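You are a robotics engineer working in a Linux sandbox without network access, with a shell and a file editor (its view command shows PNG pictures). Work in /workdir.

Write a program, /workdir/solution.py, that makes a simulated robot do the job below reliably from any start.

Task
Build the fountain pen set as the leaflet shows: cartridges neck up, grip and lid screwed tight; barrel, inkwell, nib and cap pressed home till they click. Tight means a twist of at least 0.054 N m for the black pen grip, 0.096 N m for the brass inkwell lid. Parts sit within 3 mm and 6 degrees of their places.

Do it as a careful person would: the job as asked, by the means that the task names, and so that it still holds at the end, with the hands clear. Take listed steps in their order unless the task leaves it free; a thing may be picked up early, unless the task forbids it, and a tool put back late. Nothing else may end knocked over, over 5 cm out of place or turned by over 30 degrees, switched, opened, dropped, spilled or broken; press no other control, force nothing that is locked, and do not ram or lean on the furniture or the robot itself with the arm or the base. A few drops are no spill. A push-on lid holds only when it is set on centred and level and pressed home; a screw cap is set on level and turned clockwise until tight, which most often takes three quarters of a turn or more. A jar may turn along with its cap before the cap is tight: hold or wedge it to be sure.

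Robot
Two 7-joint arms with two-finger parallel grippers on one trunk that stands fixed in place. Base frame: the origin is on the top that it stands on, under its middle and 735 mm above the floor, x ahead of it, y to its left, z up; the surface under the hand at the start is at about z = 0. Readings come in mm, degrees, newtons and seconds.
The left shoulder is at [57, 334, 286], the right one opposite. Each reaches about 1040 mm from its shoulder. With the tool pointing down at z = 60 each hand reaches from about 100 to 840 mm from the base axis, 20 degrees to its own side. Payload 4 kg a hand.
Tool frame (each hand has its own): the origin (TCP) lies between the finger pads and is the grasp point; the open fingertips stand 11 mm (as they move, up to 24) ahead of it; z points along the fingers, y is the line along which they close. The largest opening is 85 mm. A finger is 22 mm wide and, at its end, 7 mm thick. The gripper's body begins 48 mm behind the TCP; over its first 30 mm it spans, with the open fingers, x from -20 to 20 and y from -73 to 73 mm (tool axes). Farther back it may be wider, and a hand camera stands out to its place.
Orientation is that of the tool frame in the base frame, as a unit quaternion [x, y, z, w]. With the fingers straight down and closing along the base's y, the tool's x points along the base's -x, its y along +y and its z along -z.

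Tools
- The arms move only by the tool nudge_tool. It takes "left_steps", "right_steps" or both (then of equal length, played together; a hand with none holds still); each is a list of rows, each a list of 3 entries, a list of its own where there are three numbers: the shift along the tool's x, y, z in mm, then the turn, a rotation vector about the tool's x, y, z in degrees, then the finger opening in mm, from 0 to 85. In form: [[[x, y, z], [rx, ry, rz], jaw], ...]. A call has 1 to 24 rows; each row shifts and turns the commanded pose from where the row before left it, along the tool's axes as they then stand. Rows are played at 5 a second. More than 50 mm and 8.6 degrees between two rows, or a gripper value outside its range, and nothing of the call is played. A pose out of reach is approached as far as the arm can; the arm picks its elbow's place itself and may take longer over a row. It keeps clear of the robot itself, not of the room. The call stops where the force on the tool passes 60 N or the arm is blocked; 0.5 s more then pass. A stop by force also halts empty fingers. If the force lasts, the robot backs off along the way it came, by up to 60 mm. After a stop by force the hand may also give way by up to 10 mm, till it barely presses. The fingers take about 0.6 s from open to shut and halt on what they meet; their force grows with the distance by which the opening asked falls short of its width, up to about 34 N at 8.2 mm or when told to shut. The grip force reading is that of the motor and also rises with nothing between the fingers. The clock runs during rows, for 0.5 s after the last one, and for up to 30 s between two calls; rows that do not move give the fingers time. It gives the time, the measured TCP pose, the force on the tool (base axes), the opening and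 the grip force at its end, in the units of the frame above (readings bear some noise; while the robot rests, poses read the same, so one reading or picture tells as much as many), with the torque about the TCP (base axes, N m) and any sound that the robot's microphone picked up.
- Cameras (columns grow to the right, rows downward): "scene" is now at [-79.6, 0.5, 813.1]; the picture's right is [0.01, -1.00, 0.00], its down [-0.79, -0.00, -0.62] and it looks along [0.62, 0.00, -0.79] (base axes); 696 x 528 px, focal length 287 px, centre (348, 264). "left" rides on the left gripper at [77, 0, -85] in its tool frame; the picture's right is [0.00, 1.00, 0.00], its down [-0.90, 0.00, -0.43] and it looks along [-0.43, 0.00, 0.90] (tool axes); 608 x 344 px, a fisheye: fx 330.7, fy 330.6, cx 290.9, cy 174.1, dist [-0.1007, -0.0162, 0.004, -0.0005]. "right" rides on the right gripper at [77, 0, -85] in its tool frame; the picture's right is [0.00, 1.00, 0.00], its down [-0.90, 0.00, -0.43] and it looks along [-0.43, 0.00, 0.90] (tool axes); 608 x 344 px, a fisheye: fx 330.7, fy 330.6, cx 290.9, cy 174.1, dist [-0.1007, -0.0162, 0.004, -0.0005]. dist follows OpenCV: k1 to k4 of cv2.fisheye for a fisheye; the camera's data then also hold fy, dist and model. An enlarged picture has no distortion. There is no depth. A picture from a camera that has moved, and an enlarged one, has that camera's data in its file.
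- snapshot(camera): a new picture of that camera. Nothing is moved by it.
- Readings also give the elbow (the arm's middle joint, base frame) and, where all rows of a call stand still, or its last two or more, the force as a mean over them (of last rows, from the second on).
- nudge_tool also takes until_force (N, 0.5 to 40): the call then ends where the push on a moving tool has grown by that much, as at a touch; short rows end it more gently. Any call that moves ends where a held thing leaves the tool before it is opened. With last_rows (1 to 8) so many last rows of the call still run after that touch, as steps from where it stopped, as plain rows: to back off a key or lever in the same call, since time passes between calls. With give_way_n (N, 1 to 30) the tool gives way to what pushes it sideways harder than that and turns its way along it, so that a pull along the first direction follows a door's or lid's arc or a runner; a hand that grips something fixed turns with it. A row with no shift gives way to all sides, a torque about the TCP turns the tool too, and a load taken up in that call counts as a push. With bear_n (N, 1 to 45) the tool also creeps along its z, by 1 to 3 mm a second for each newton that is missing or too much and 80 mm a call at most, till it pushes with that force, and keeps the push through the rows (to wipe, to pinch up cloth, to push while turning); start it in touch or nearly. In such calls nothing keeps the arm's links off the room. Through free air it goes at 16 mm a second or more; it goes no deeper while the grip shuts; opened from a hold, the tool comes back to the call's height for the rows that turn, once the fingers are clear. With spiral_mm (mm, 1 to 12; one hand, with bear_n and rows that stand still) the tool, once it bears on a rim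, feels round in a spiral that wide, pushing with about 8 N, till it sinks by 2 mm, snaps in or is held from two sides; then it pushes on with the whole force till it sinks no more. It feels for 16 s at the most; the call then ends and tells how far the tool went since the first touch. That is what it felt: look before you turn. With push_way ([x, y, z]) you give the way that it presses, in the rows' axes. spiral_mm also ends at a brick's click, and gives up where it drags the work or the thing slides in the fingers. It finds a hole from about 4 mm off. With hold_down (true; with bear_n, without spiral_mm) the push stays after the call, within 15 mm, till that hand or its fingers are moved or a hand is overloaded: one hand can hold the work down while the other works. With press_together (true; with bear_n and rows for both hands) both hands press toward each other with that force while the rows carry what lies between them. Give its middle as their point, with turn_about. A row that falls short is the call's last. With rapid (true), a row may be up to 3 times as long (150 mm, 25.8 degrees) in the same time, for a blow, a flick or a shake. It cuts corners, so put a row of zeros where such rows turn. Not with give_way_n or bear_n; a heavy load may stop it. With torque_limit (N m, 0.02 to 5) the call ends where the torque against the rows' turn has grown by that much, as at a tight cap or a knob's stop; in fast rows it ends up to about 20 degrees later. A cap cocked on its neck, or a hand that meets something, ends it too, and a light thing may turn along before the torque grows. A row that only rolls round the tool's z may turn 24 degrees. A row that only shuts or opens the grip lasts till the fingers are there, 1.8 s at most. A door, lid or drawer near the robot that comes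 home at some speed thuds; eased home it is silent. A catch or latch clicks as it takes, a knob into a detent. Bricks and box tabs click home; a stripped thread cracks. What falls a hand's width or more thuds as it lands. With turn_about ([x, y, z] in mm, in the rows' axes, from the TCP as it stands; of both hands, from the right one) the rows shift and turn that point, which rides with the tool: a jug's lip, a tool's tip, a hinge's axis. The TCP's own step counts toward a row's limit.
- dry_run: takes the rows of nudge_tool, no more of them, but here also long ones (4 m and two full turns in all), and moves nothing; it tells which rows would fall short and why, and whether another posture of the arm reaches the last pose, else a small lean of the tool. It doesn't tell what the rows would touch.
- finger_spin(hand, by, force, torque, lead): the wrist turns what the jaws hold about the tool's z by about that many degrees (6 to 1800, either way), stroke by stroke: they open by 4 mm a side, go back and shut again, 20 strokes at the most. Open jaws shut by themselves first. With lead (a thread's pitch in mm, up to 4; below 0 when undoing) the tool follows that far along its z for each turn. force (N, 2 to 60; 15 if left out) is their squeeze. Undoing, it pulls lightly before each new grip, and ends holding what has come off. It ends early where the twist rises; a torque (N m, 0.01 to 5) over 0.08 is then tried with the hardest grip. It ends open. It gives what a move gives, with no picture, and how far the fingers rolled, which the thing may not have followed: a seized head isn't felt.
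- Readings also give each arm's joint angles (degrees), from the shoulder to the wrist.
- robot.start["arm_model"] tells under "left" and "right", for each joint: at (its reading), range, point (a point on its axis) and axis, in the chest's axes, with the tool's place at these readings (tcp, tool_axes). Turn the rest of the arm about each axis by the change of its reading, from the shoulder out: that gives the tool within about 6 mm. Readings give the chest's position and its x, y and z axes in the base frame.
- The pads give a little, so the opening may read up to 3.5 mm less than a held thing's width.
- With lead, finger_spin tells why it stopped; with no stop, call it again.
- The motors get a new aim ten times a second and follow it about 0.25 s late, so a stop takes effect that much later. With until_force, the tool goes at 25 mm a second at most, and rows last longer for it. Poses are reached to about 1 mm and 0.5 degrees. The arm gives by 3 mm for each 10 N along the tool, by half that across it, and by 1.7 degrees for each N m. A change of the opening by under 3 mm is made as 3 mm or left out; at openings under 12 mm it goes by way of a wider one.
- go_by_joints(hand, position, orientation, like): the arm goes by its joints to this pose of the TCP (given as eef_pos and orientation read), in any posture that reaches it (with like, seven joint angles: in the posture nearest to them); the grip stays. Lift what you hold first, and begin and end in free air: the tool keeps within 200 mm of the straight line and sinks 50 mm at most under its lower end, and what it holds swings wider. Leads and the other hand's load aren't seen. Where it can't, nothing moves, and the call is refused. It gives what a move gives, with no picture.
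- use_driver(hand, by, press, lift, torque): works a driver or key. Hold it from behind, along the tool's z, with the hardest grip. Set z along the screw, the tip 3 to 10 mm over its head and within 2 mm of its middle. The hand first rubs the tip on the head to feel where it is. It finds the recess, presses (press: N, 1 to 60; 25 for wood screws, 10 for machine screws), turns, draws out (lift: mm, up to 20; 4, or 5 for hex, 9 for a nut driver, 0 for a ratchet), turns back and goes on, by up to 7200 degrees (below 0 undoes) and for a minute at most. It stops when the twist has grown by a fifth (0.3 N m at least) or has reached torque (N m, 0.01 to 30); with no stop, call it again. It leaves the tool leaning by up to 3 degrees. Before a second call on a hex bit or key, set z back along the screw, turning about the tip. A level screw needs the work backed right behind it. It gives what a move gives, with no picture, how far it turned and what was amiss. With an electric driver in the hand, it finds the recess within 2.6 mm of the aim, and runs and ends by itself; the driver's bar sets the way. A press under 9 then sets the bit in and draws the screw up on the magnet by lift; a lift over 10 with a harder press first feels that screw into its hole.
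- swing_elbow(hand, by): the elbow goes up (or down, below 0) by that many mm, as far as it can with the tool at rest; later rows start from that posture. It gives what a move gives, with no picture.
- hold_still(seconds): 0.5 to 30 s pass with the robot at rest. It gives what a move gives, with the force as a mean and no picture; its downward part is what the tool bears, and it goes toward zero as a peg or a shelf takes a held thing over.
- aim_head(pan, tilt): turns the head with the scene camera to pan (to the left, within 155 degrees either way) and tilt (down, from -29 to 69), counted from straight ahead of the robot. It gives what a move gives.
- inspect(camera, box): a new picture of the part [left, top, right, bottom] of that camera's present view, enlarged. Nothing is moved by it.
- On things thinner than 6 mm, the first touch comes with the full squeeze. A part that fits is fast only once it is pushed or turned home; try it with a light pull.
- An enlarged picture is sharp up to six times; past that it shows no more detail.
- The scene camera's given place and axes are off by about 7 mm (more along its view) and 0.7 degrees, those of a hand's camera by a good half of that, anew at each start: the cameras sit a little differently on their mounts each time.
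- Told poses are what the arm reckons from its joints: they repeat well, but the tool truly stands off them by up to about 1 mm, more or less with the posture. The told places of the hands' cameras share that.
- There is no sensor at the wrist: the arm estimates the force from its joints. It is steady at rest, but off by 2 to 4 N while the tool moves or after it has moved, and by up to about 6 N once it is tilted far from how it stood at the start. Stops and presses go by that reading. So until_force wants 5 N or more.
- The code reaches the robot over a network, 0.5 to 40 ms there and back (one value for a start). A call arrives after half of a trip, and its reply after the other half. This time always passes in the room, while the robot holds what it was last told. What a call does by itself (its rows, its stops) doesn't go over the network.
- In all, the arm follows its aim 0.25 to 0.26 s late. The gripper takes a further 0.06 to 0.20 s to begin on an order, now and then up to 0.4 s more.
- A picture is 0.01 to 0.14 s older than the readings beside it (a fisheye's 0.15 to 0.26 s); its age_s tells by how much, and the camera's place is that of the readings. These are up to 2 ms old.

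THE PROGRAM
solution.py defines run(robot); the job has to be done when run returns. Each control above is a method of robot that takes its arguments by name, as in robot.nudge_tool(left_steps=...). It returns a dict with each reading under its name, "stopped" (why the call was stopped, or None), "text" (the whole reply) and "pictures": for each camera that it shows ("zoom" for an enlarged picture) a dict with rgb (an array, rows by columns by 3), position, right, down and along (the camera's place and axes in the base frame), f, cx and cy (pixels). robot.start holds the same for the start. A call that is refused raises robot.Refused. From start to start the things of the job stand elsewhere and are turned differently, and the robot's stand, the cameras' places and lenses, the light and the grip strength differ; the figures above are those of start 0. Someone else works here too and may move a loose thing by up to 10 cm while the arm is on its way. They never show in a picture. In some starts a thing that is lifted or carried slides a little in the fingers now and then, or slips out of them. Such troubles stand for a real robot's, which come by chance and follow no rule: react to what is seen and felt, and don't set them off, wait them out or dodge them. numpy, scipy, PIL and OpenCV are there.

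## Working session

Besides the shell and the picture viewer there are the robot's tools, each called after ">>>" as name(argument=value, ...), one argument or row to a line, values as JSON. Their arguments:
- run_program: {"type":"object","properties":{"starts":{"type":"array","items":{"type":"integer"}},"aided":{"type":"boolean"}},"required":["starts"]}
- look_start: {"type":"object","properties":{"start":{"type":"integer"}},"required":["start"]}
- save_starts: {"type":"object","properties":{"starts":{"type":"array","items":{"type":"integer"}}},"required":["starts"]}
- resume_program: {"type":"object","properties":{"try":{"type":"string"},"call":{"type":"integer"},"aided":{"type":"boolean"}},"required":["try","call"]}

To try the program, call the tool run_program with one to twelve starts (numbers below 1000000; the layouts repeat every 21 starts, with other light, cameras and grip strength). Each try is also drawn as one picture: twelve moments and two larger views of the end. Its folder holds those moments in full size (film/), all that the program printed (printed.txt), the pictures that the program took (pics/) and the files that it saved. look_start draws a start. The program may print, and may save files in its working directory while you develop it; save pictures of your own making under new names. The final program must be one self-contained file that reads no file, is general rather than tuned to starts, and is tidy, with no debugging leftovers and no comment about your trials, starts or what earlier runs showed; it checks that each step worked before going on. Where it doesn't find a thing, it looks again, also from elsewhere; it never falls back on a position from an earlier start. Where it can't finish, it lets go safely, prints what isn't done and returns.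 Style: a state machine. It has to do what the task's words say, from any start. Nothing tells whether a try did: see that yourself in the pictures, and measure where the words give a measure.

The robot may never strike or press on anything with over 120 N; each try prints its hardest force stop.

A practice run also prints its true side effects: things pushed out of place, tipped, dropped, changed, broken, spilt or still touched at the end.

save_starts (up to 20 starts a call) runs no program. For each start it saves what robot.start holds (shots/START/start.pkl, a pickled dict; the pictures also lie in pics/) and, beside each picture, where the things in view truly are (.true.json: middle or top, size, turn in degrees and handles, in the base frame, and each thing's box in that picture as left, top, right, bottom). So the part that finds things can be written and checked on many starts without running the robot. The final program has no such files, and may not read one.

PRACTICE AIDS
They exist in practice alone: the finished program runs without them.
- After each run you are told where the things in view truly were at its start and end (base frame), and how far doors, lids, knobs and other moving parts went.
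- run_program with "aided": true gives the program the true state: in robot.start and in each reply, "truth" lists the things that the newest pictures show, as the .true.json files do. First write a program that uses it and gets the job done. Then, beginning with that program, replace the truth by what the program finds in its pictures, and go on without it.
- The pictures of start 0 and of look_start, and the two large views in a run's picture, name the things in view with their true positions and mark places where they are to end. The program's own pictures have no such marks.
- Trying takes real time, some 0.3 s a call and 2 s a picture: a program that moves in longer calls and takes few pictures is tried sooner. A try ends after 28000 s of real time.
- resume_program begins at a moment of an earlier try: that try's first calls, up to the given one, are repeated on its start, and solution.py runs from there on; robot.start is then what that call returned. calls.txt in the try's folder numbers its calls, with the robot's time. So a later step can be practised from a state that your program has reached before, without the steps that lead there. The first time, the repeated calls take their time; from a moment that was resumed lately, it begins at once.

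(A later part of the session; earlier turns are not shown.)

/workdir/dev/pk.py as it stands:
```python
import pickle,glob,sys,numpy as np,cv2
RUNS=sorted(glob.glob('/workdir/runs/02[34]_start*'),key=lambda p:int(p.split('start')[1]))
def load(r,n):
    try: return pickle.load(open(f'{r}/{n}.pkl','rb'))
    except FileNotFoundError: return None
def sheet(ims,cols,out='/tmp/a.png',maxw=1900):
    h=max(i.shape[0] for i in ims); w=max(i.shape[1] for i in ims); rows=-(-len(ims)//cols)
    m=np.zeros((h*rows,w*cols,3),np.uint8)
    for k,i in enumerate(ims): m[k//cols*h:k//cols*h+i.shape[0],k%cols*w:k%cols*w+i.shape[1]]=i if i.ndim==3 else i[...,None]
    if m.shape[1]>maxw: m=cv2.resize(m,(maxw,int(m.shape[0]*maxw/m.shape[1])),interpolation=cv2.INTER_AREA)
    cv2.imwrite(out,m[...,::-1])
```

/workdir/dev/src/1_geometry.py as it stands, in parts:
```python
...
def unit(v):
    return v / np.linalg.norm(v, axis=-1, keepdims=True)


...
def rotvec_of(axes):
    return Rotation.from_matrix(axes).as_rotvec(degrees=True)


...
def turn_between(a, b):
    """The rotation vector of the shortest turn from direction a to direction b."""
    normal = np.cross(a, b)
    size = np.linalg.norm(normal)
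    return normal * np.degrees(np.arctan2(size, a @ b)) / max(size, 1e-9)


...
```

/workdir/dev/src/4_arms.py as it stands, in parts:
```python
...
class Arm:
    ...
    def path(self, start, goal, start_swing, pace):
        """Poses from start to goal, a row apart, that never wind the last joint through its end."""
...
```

View /tmp/a.png

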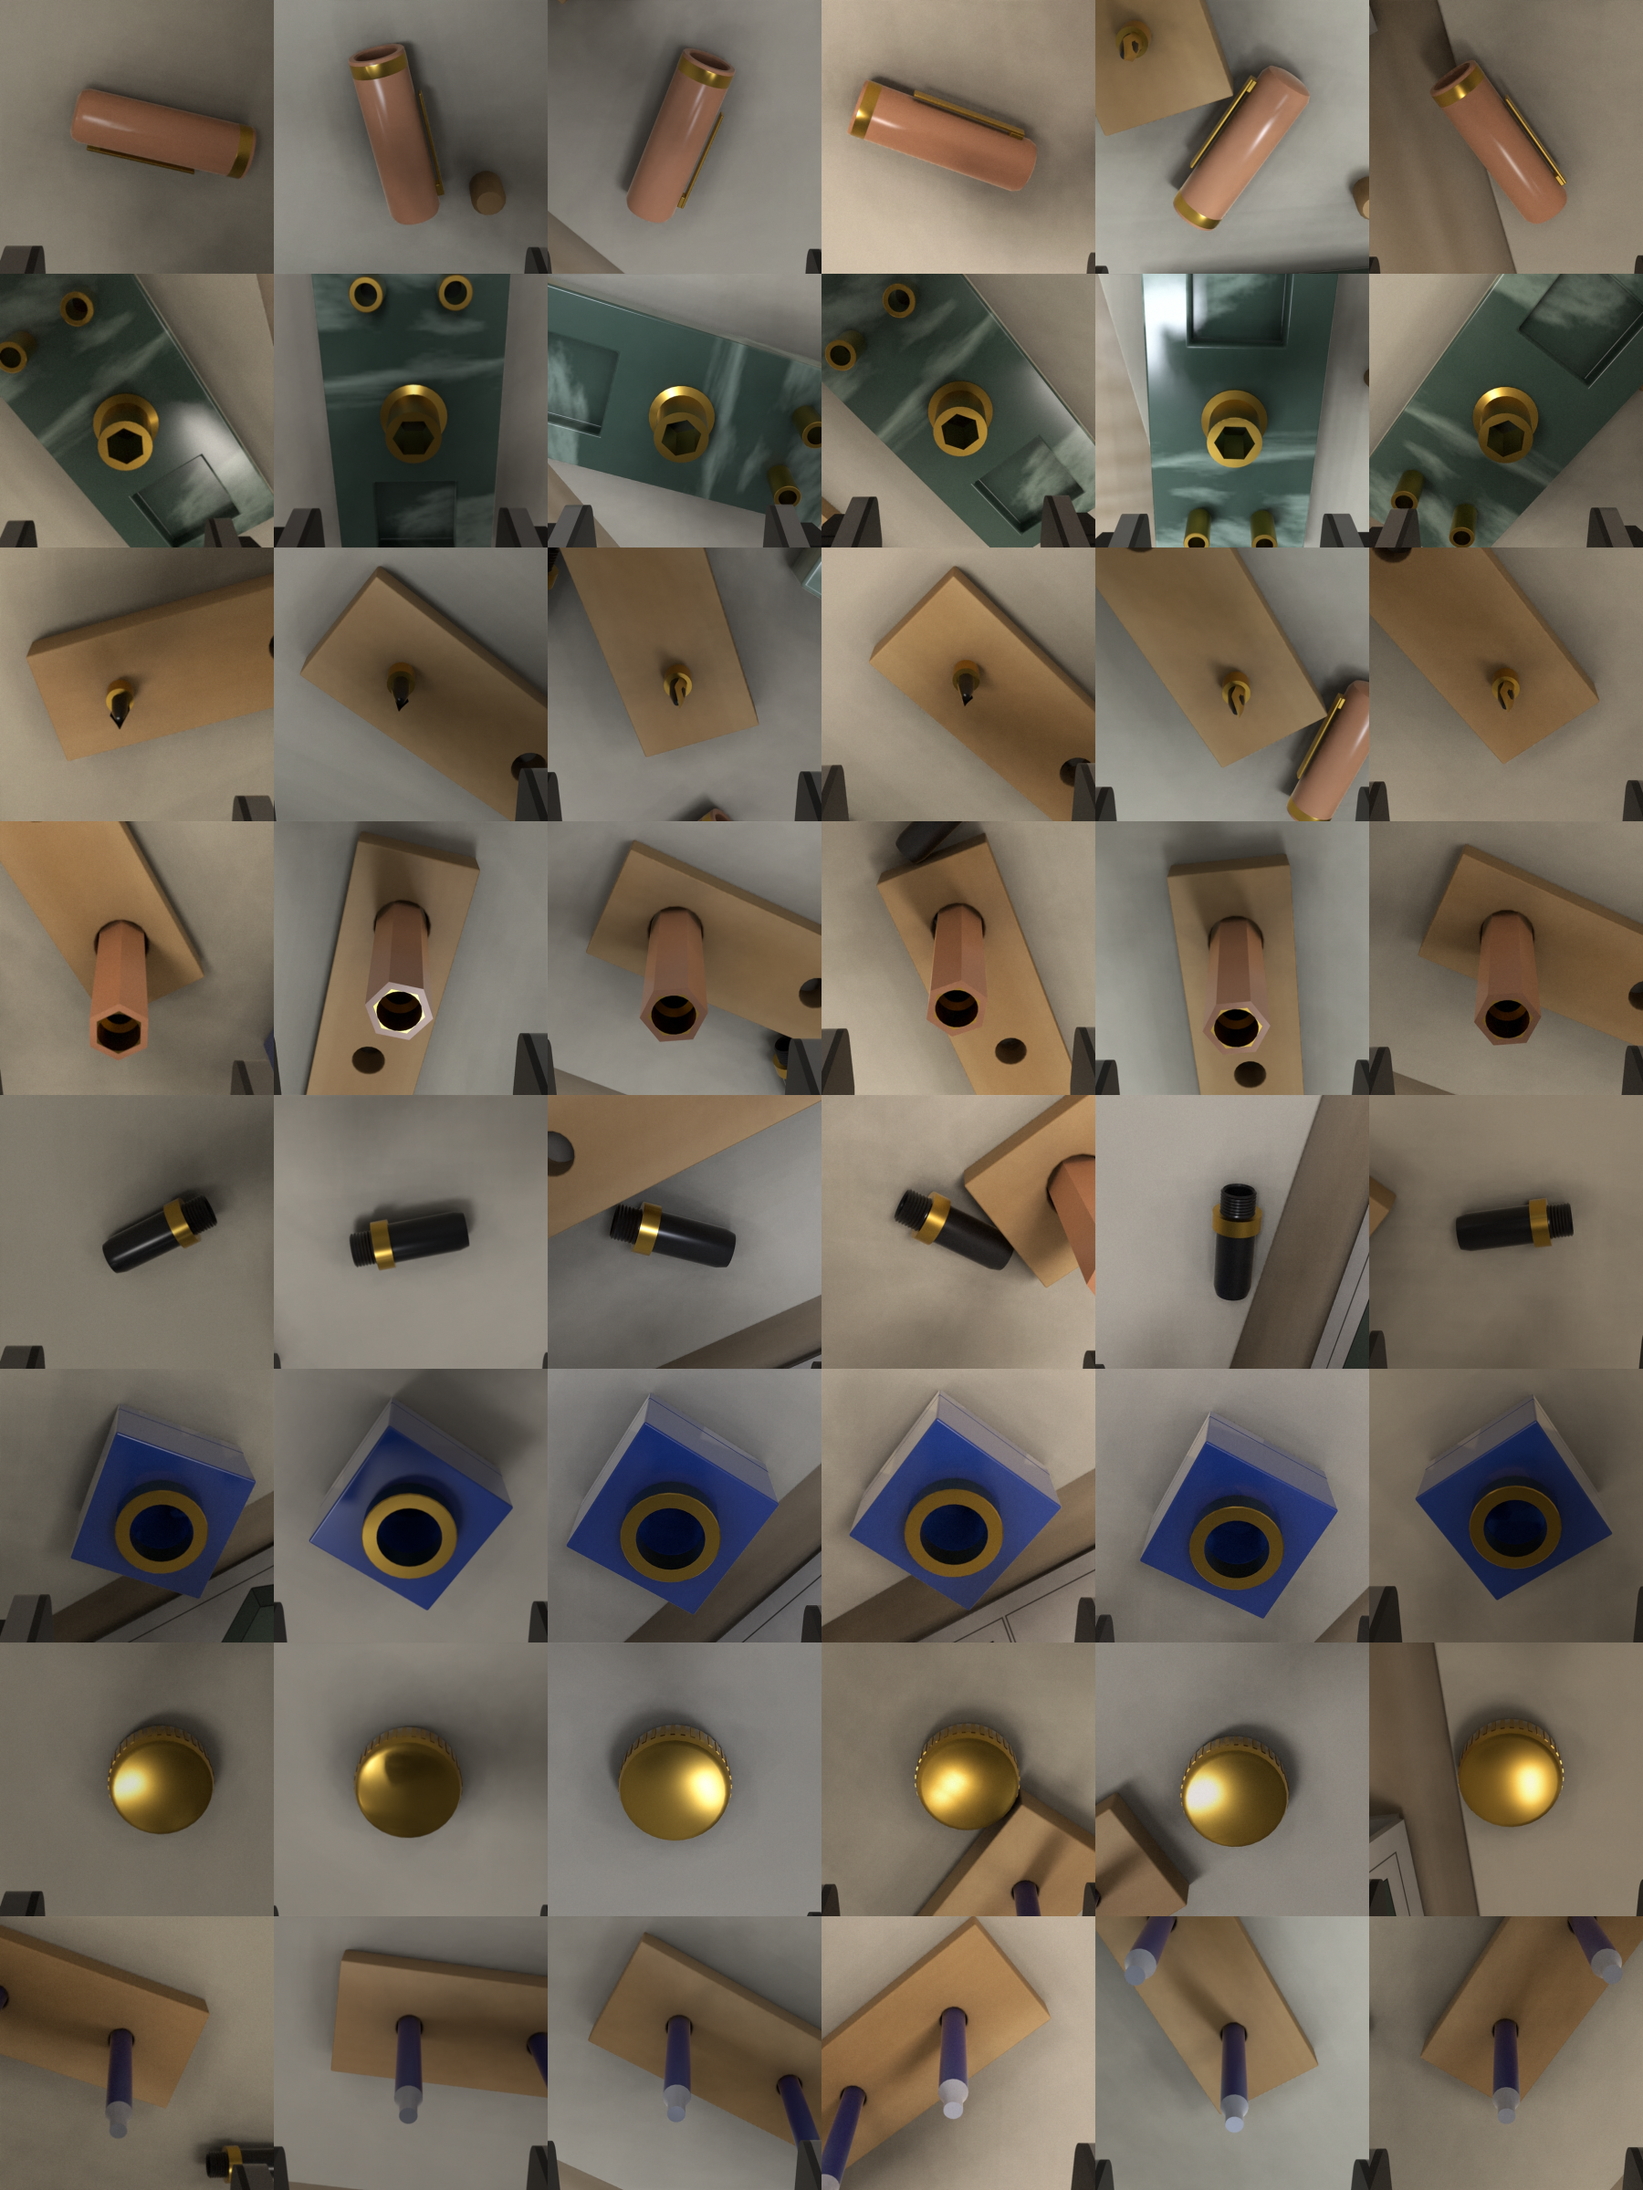

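```bash
cd /workdir/dev; cat cal5.py; python3 -c "
from pk import *
sheet([cv2.resize(load(r,n)['rgb'],(450,450),interpolation=cv2.INTER_AREA) for r in RUNS[0:2] for n in ('cal_left','cal_right','b_pre','b1')],4)
d=load(RUNS[0],'cal_left'); print({k:v for k,v in d.items() if k not in('rgb','truth','T','reading')}, d['rgb'].shape)
d=load(RUNS[0],'b1'); print(d['T']['barrel'], d['T']['board'],d['T']['cap'],d['T']['stand'])
"
```

```text
import sys; sys.path.insert(0,'/workdir/dev')
from fit0 import *
from PIL import Image
a=np.radians(25.5); A=np.array([[0,1,0],[-np.cos(a),0,-np.sin(a)],[-np.sin(a),0,np.cos(a)]])
m=np.array([0,-1.75,0.1,0.5,0.056,-0.28])
def tv(f,m):
    v=V(f); v.A0=A; v.pos0=np.array([76.8,0,-84.4]); v.set(m); v.img=cv2.GaussianBlur(v.rgb.astype(np.float32)/12,(0,0),.8); return v
def pad(w,zt,xc,yc,hw,Lp,tipz,th,lay):
    l=[]
    for s in(1,-1):
        y=yc+s*w/2
        l+=[seg([xc+hw-1.5,y+s*1,zt-tipz],[xc+hw-1.5,y+s*6.5,zt-tipz],5),seg([xc+7,y,zt],[xc-7,y,zt],8),seg([xc-hw,y,zt-5],[xc-hw,y,zt-Lp+1],14),seg([xc-hw,y,zt-Lp],[xc-hw,y+s*2.5,zt-Lp],3),
            seg([xc+hw,y+s*2,zt-Lp],[xc+hw,y+s*6,zt-Lp],4),seg([xc+hw,y+s*lay,zt-5],[xc+hw,y+s*lay,zt-Lp+1],10),seg([xc+hw,y+s*th,zt-3],[xc+hw,y+s*th,zt-Lp+8],10)]
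    return cat(l)
vs=[tv(f'/workdir/runs/006_start0/f{j}.pkl',m) for j in(85,60,40,20)]
for v in vs: print(v.d['reading']['left_gripper_width'])
x=np.array([85,60,40.5,20,11,18.5,22,24, 0,0,11,37.5,.5,7.6,1.2])
def M(x,k): return pad(x[k],x[4+k],*x[8:])
for reach in(8,6,4,3,2,2):
    obs=[v.edges(*M(x,k),reach) for k,v in enumerate(vs)]
    def res(x): return np.concatenate([obs[k][2]*((v.proj(M(x,k)[0])-obs[k][0])*obs[k][1]).sum(1) for k,v in enumerate(vs)])
    s=least_squares(res,x,loss='cauchy',f_scale=reach/6); x=s.x; print(x,np.median(np.abs(s.fun)))
v=vs[0]
for uv in [(174.5,555.5),(237,555.5),(301,574),(369,555.5),(434,555.5),(169,579)]:
    r=v.ray(uv); print(uv,v.pos+r*(-48-v.pos[2])/r[2])
Image.fromarray(np.hstack([vs[k].draw(M(x,k)[0],1.5)[300:] for k in(0,2)])).save('/tmp/a.png')
{'position': array([200.5,  16.9, 273.7]), 'right': array([-0.9357,  0.3529,  0.0028]), 'down': array([0.3201, 0.8452, 0.4279]), 'along': array([ 0.1487,  0.4013, -0.9038]), 'f': 516.3, 'cx': 306.1, 'cy': 152.1, 'age_s': 0.187, 'cam': 'left'} (608, 608, 3)
{'name': 'six-sided pen barrel', 'centre': [374.0, 20.0, 94.0], 'size': [15.0, 17.0, 70.0], 'yaw': -90.0, 'tilt': 1, 'foot_top_z': [59.0, 129.0]} {'name': 'cream craft board', 'centre': [305.0, -50.0, 12.0], 'size': [760.0, 300.0, 23.0], 'yaw': -90.0, 'tilt': 0, 'foot_top_z': [0.0, 23.0]} {'name': 'peach pen cap', 'centre': [265.0, 259.0, 17.0], 'size': [18.0, 16.0, 54.0], 'yaw': -131.0, 'tilt': 90, 'foot_top_z': [9.0, 25.0]} {'name': 'green marble stand', 'centre': [237.0, 92.0, 33.0], 'size': [184.0, 84.0, 48.0], 'yaw': -77.0, 'tilt': 0, 'foot_top_z': [9.0, 57.0]}
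```

View /tmp/a.png

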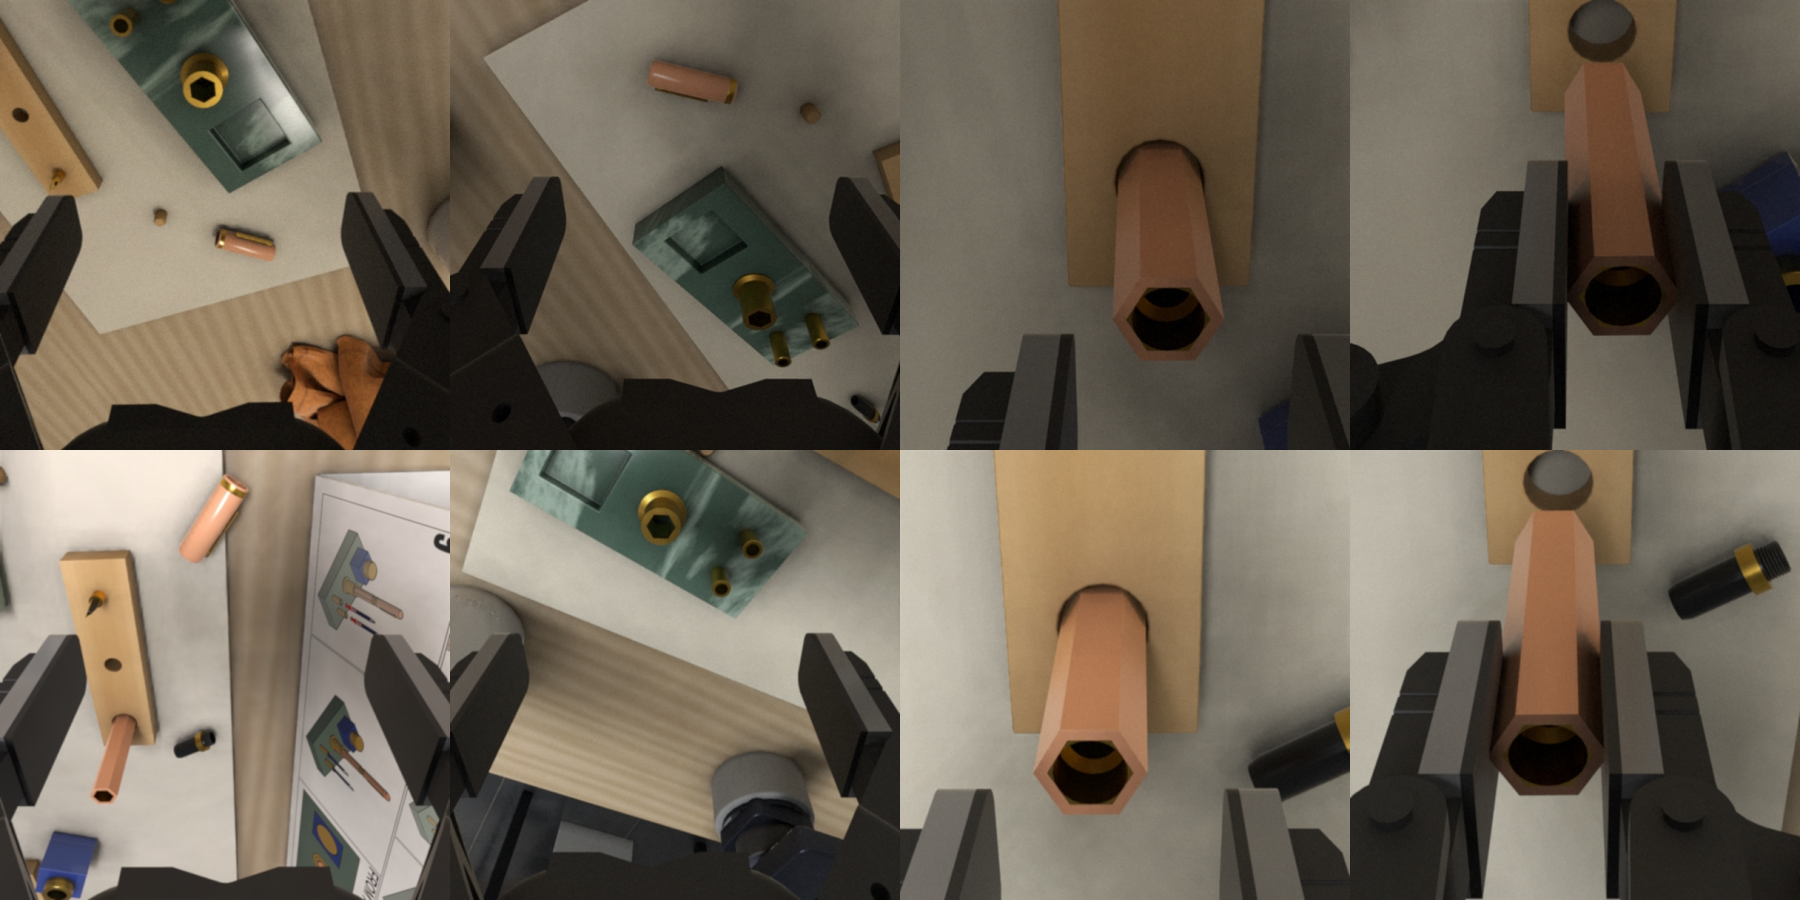

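```bash
cd /workdir/dev; cat > /tmp/t.py <<'E'
import sys; sys.path.insert(0,'/workdir/dev')
from pk import *
exec(open('/workdir/dev/src/1_geometry.py').read())
import json
np.set_printoptions(precision=3,suppress=True,linewidth=200)
a=np.radians(25.5); M=np.array([[0,1,0],[-np.cos(a),0,-np.sin(a)],[-np.sin(a),0,np.cos(a)]]).T
for r in RUNS[:5]:
  for h in('left','right'):
    j=json.load(open(f'{r}/pics/000_{h}.json'))
    if r==RUNS[0]: print(j)
    d=load(r,'cal_'+h); R=Rotation.from_quat(d['reading'][h+'_orientation']).as_matrix()
    C=np.column_stack([d['right'],d['down'],d['along']]); rel=(R@M).T@C
    K=np.array([[j['f'],0,j['cx']],[0,j['fy'],j['cy']],[0,0,1.]])
    und=lambda p: cv2.fisheye.undistortPoints(np.array(p,float).reshape(-1,1,2),K,np.array(j['dist'])).reshape(-1,2)
    n=unit(np.r_[und([290,247])[0],1]); 
    print(rotvec_of(rel),turn_between(Z,n),(d['position']-d['reading'][h+'_eef_pos'])@R,d['f'],d['cx'],d['cy'])
E
python3 /tmp/t.py; grep -n "inspect" ../runs/024_start1/calls.txt | head -3; cat ../runs/024_start1/pics/013_zoom.json
```

```text
{'position': [408.9, 243.6, 420.4], 'right': [0.0029, 1.0, -0.0015], 'down': [0.9033, -0.0019, 0.429], 'along': [0.429, -0.0026, -0.9033], 'f': 330.7, 'cx': 290.9, 'cy': 174.1, 'fy': 330.6, 'dist': [-0.1007, -0.0162, 0.004, -0.0005], 'model': 'fisheye', 'age_s': 0.175}
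[ 0.04  -0.08   0.016] [-12.697  -0.157   0.   ] [ 76.902  -0.218 -84.536] 516.3 306.1 152.1
{'position': [363.6, -133.1, 379.4], 'right': [0.003, 1.0, -0.001], 'down': [0.9032, -0.0023, 0.4293], 'along': [0.4293, -0.0022, -0.9032], 'f': 330.7, 'cx': 290.9, 'cy': 174.1, 'fy': 330.6, 'dist': [-0.1007, -0.0162, 0.004, -0.0005], 'model': 'fisheye', 'age_s': 0.184}
[0.099 0.016 0.168] [-12.697  -0.157   0.   ] [ 77.94    0.445 -85.252] 516.3 306.1 152.1
[0.042 0.223 0.185] [-12.697  -0.157   0.   ] [ 77.352   0.133 -84.089] 516.3 306.1 152.1
[ 0.148 -0.013 -0.08 ] [-12.697  -0.157   0.   ] [ 75.588  -0.075 -84.236] 516.3 306.1 152.1
[0.203 0.044 0.045] [-12.697  -0.157   0.   ] [ 77.15   -0.06  -84.759] 516.3 306.1 152.1
[ 0.172 -0.091  0.056] [-12.697  -0.157   0.   ] [ 77.078  -0.404 -85.238] 516.3 306.1 152.1
[ 0.075 -0.07  -0.065] [-12.697  -0.157   0.   ] [ 77.047  -0.067 -84.201] 516.3 306.1 152.1
[ 0.008 -0.002  0.178] [-12.697  -0.157   0.   ] [ 75.546   0.25  -84.932] 516.3 306.1 152.1
[ 0.021  0.065 -0.121] [-12.697  -0.157   0.   ] [ 75.759  -0.744 -84.321] 516.3 306.1 152.1
[0.076 0.008 0.163] [-12.697  -0.157   0.   ] [ 78.081  -0.159 -84.364] 516.3 306.1 152.1
5:5 14.0 s inspect
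6:6 14.1 s inspect
8:8 19.6 s inspect
{"position": [302.4, 336.4, 236.6], "right": [0.8925, -0.4509, -0.0012], "down": [-0.4067, -0.8063, 0.4295], "along": [-0.1947, -0.3829, -0.903], "f": 1004.9, "cx": 296.3, "cy": 392.5, "age_s": 0.184}
```

```bash
cd /workdir/dev; cat > /tmp/t.py <<'E'
import sys; sys.path.insert(0,'/workdir/dev')
from pk import *
exec(open('/workdir/dev/src/1_geometry.py').read())
np.set_printoptions(precision=3,suppress=True,linewidth=200)
a=np.radians(25.5); M=np.array([[0,1,0],[-np.cos(a),0,-np.sin(a)],[-np.sin(a),0,np.cos(a)]]).T
o={'left':[],'right':[]}
for r in RUNS:
  for f in glob.glob(r+'/*_near.pkl')+glob.glob(r+'/*_far.pkl')+glob.glob(r+'/b[0-5].pkl'):
    d=pickle.load(open(f,'rb')); h=d['cam']; R=Rotation.from_quat(d['reading'][h+'_orientation']).as_matrix()
    C=np.column_stack([d['right'],d['down'],d['along']]); rel=(R@M).T@C
    o[h].append(np.r_[rotvec_of(rel),(d['position']-d['reading'][h+'_eef_pos'])@R])
for h in o: print(h,len(o[h]),np.mean(o[h],0),np.std(o[h],0))
import json
for s in range(0,20,3):
    j=json.load(open(f'/workdir/shots/{s}/pics/000_scene.json')); print({k:j[k] for k in j if k not in('right','down','along')})
print(rotvec_of(M))
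E
python3 /tmp/t.py
```

```text
left 84 [  0.024  -0.021   0.023  76.919  -0.087 -84.322] [0.076 0.093 0.108 0.472 0.476 0.37 ]
right 135 [  0.028   0.011   0.024  76.84   -0.113 -84.569] [0.088 0.09  0.103 0.84  0.901 0.403]
{'position': [-79.6, 0.5, 813.1], 'f': 286.7, 'cx': 348.0, 'cy': 264.0, 'age_s': 0.023}
{'position': [-91.4, 21.9, 803.6], 'f': 344.5, 'cx': 348.0, 'cy': 264.0, 'age_s': 0.03}
{'position': [-101.4, -6.5, 792.4], 'f': 342.7, 'cx': 348.0, 'cy': 264.0, 'age_s': 0.068}
{'position': [-89.1, -2.1, 802.4], 'f': 346.7, 'cx': 348.0, 'cy': 264.0, 'age_s': 0.019}
{'position': [-101.2, -1.8, 792.3], 'f': 301.0, 'cx': 348.0, 'cy': 264.0, 'age_s': 0.02}
{'position': [-88.7, -7.9, 803.2], 'f': 352.6, 'cx': 348.0, 'cy': 264.0, 'age_s': 0.13}
{'position': [-100.6, 21.1, 795.5], 'f': 358.4, 'cx': 348.0, 'cy': 264.0, 'age_s': 0.042}
[-19.998 -19.998  88.377]
```

```bash
cd /workdir; ls runs/009_start0/*.pkl runs/01[0-6]_start0/*.pkl | sed 's/runs.//;s/_start0//;s/.pkl//' | tr '\n' ' '; cd dev; python3 -c "
from pk import *
def crop(r,n,s,c=(304,304)): 
    im=load(r,n)['rgb']; return cv2.resize(im[c[1]-s:c[1]+s,c[0]-s:c[0]+s],(460,460),interpolation=cv2.INTER_CUBIC)
sheet([crop(RUNS[0],'nib_near',90,(280,335)),crop(RUNS[4],'nib_near',90,(290,310)),crop(RUNS[-1],'nib_near',90,(300,315)),crop(RUNS[6],'cart_near',170,(300,340)),crop(RUNS[6],'cap_near',230),crop(RUNS[4],'grip_near',170),crop(RUNS[4],'lid_near',170),crop(RUNS[2],'cap_near',230)],4)
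"
```

```text
009/b0 009/b1 009/b2 009/b3 009/b4 009/b5 009/b6 009/b7 009/b8 010/c0 010/c1 010/c2 010/c3 011/a0 011/a1 011/a2 013/k0 013/n0 013/n1 013/n2 013/n3 013/n3s 013/n4 013/n5 013/n6 014/k0 014/k1 014/k2 014/k3 014/k4 014/k5 014/k6 014/k6s 014/k7 014/k8 014/k8s 015/i0 015/i1 015/i2 015/i2s 015/i3 015/i4 015/l0 015/l1 015/l2 015/l3 015/l3s 016/h180_25 016/h180_42 016/h180_8 016/h180_85 016/h90_42 
```

View /tmp/a.png

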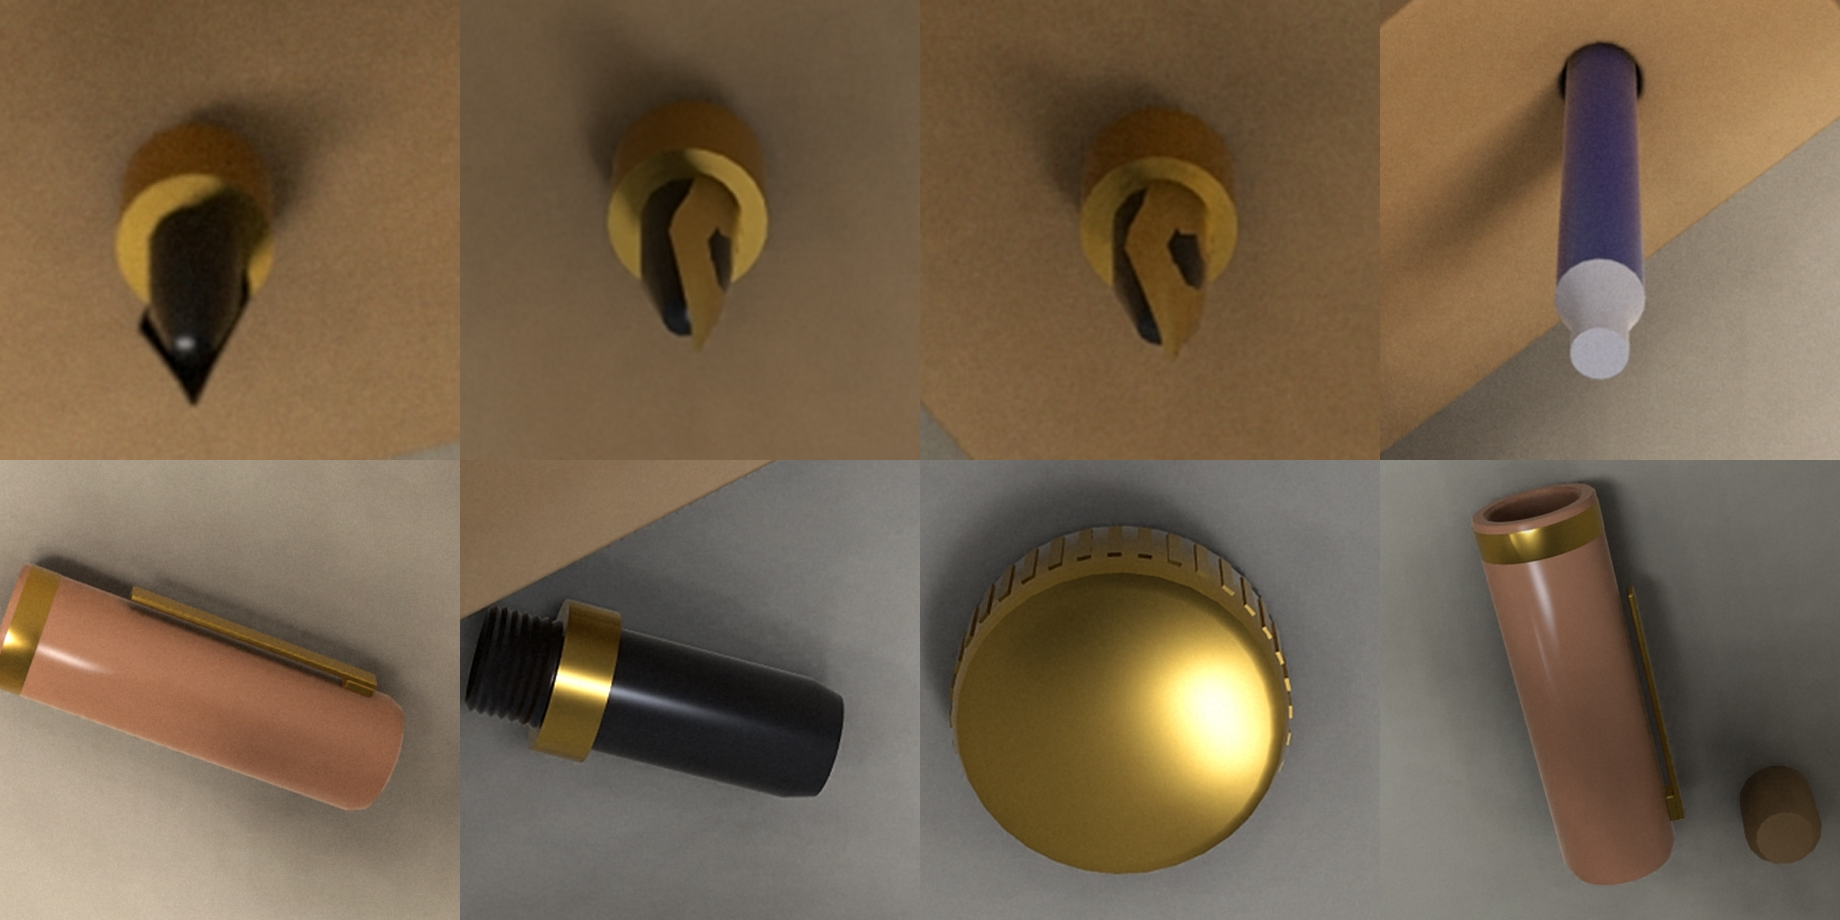

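```bash
cd /workdir/dev; python3 -c "
from pk import *
L='009/b3 009/b5 009/b7 009/b8 010/c1 010/c2 010/c3 011/a1 013/n1 013/n2 013/n3 013/n5 013/n6 014/k2 014/k4 014/k5 014/k6 014/k8 015/i1 015/i2 015/i4 015/l1 015/l2 015/l3'.split()
ims=[]
for l in L:
    r,n=l.split('/'); im=cv2.resize(load('/workdir/runs/%s_start0'%r,n)['rgb'],(310,310),interpolation=cv2.INTER_AREA); cv2.putText(im,l,(3,14),0,.5,(255,255,0)); ims.append(im)
sheet(ims,6)
"
```

```text
(no output)
```

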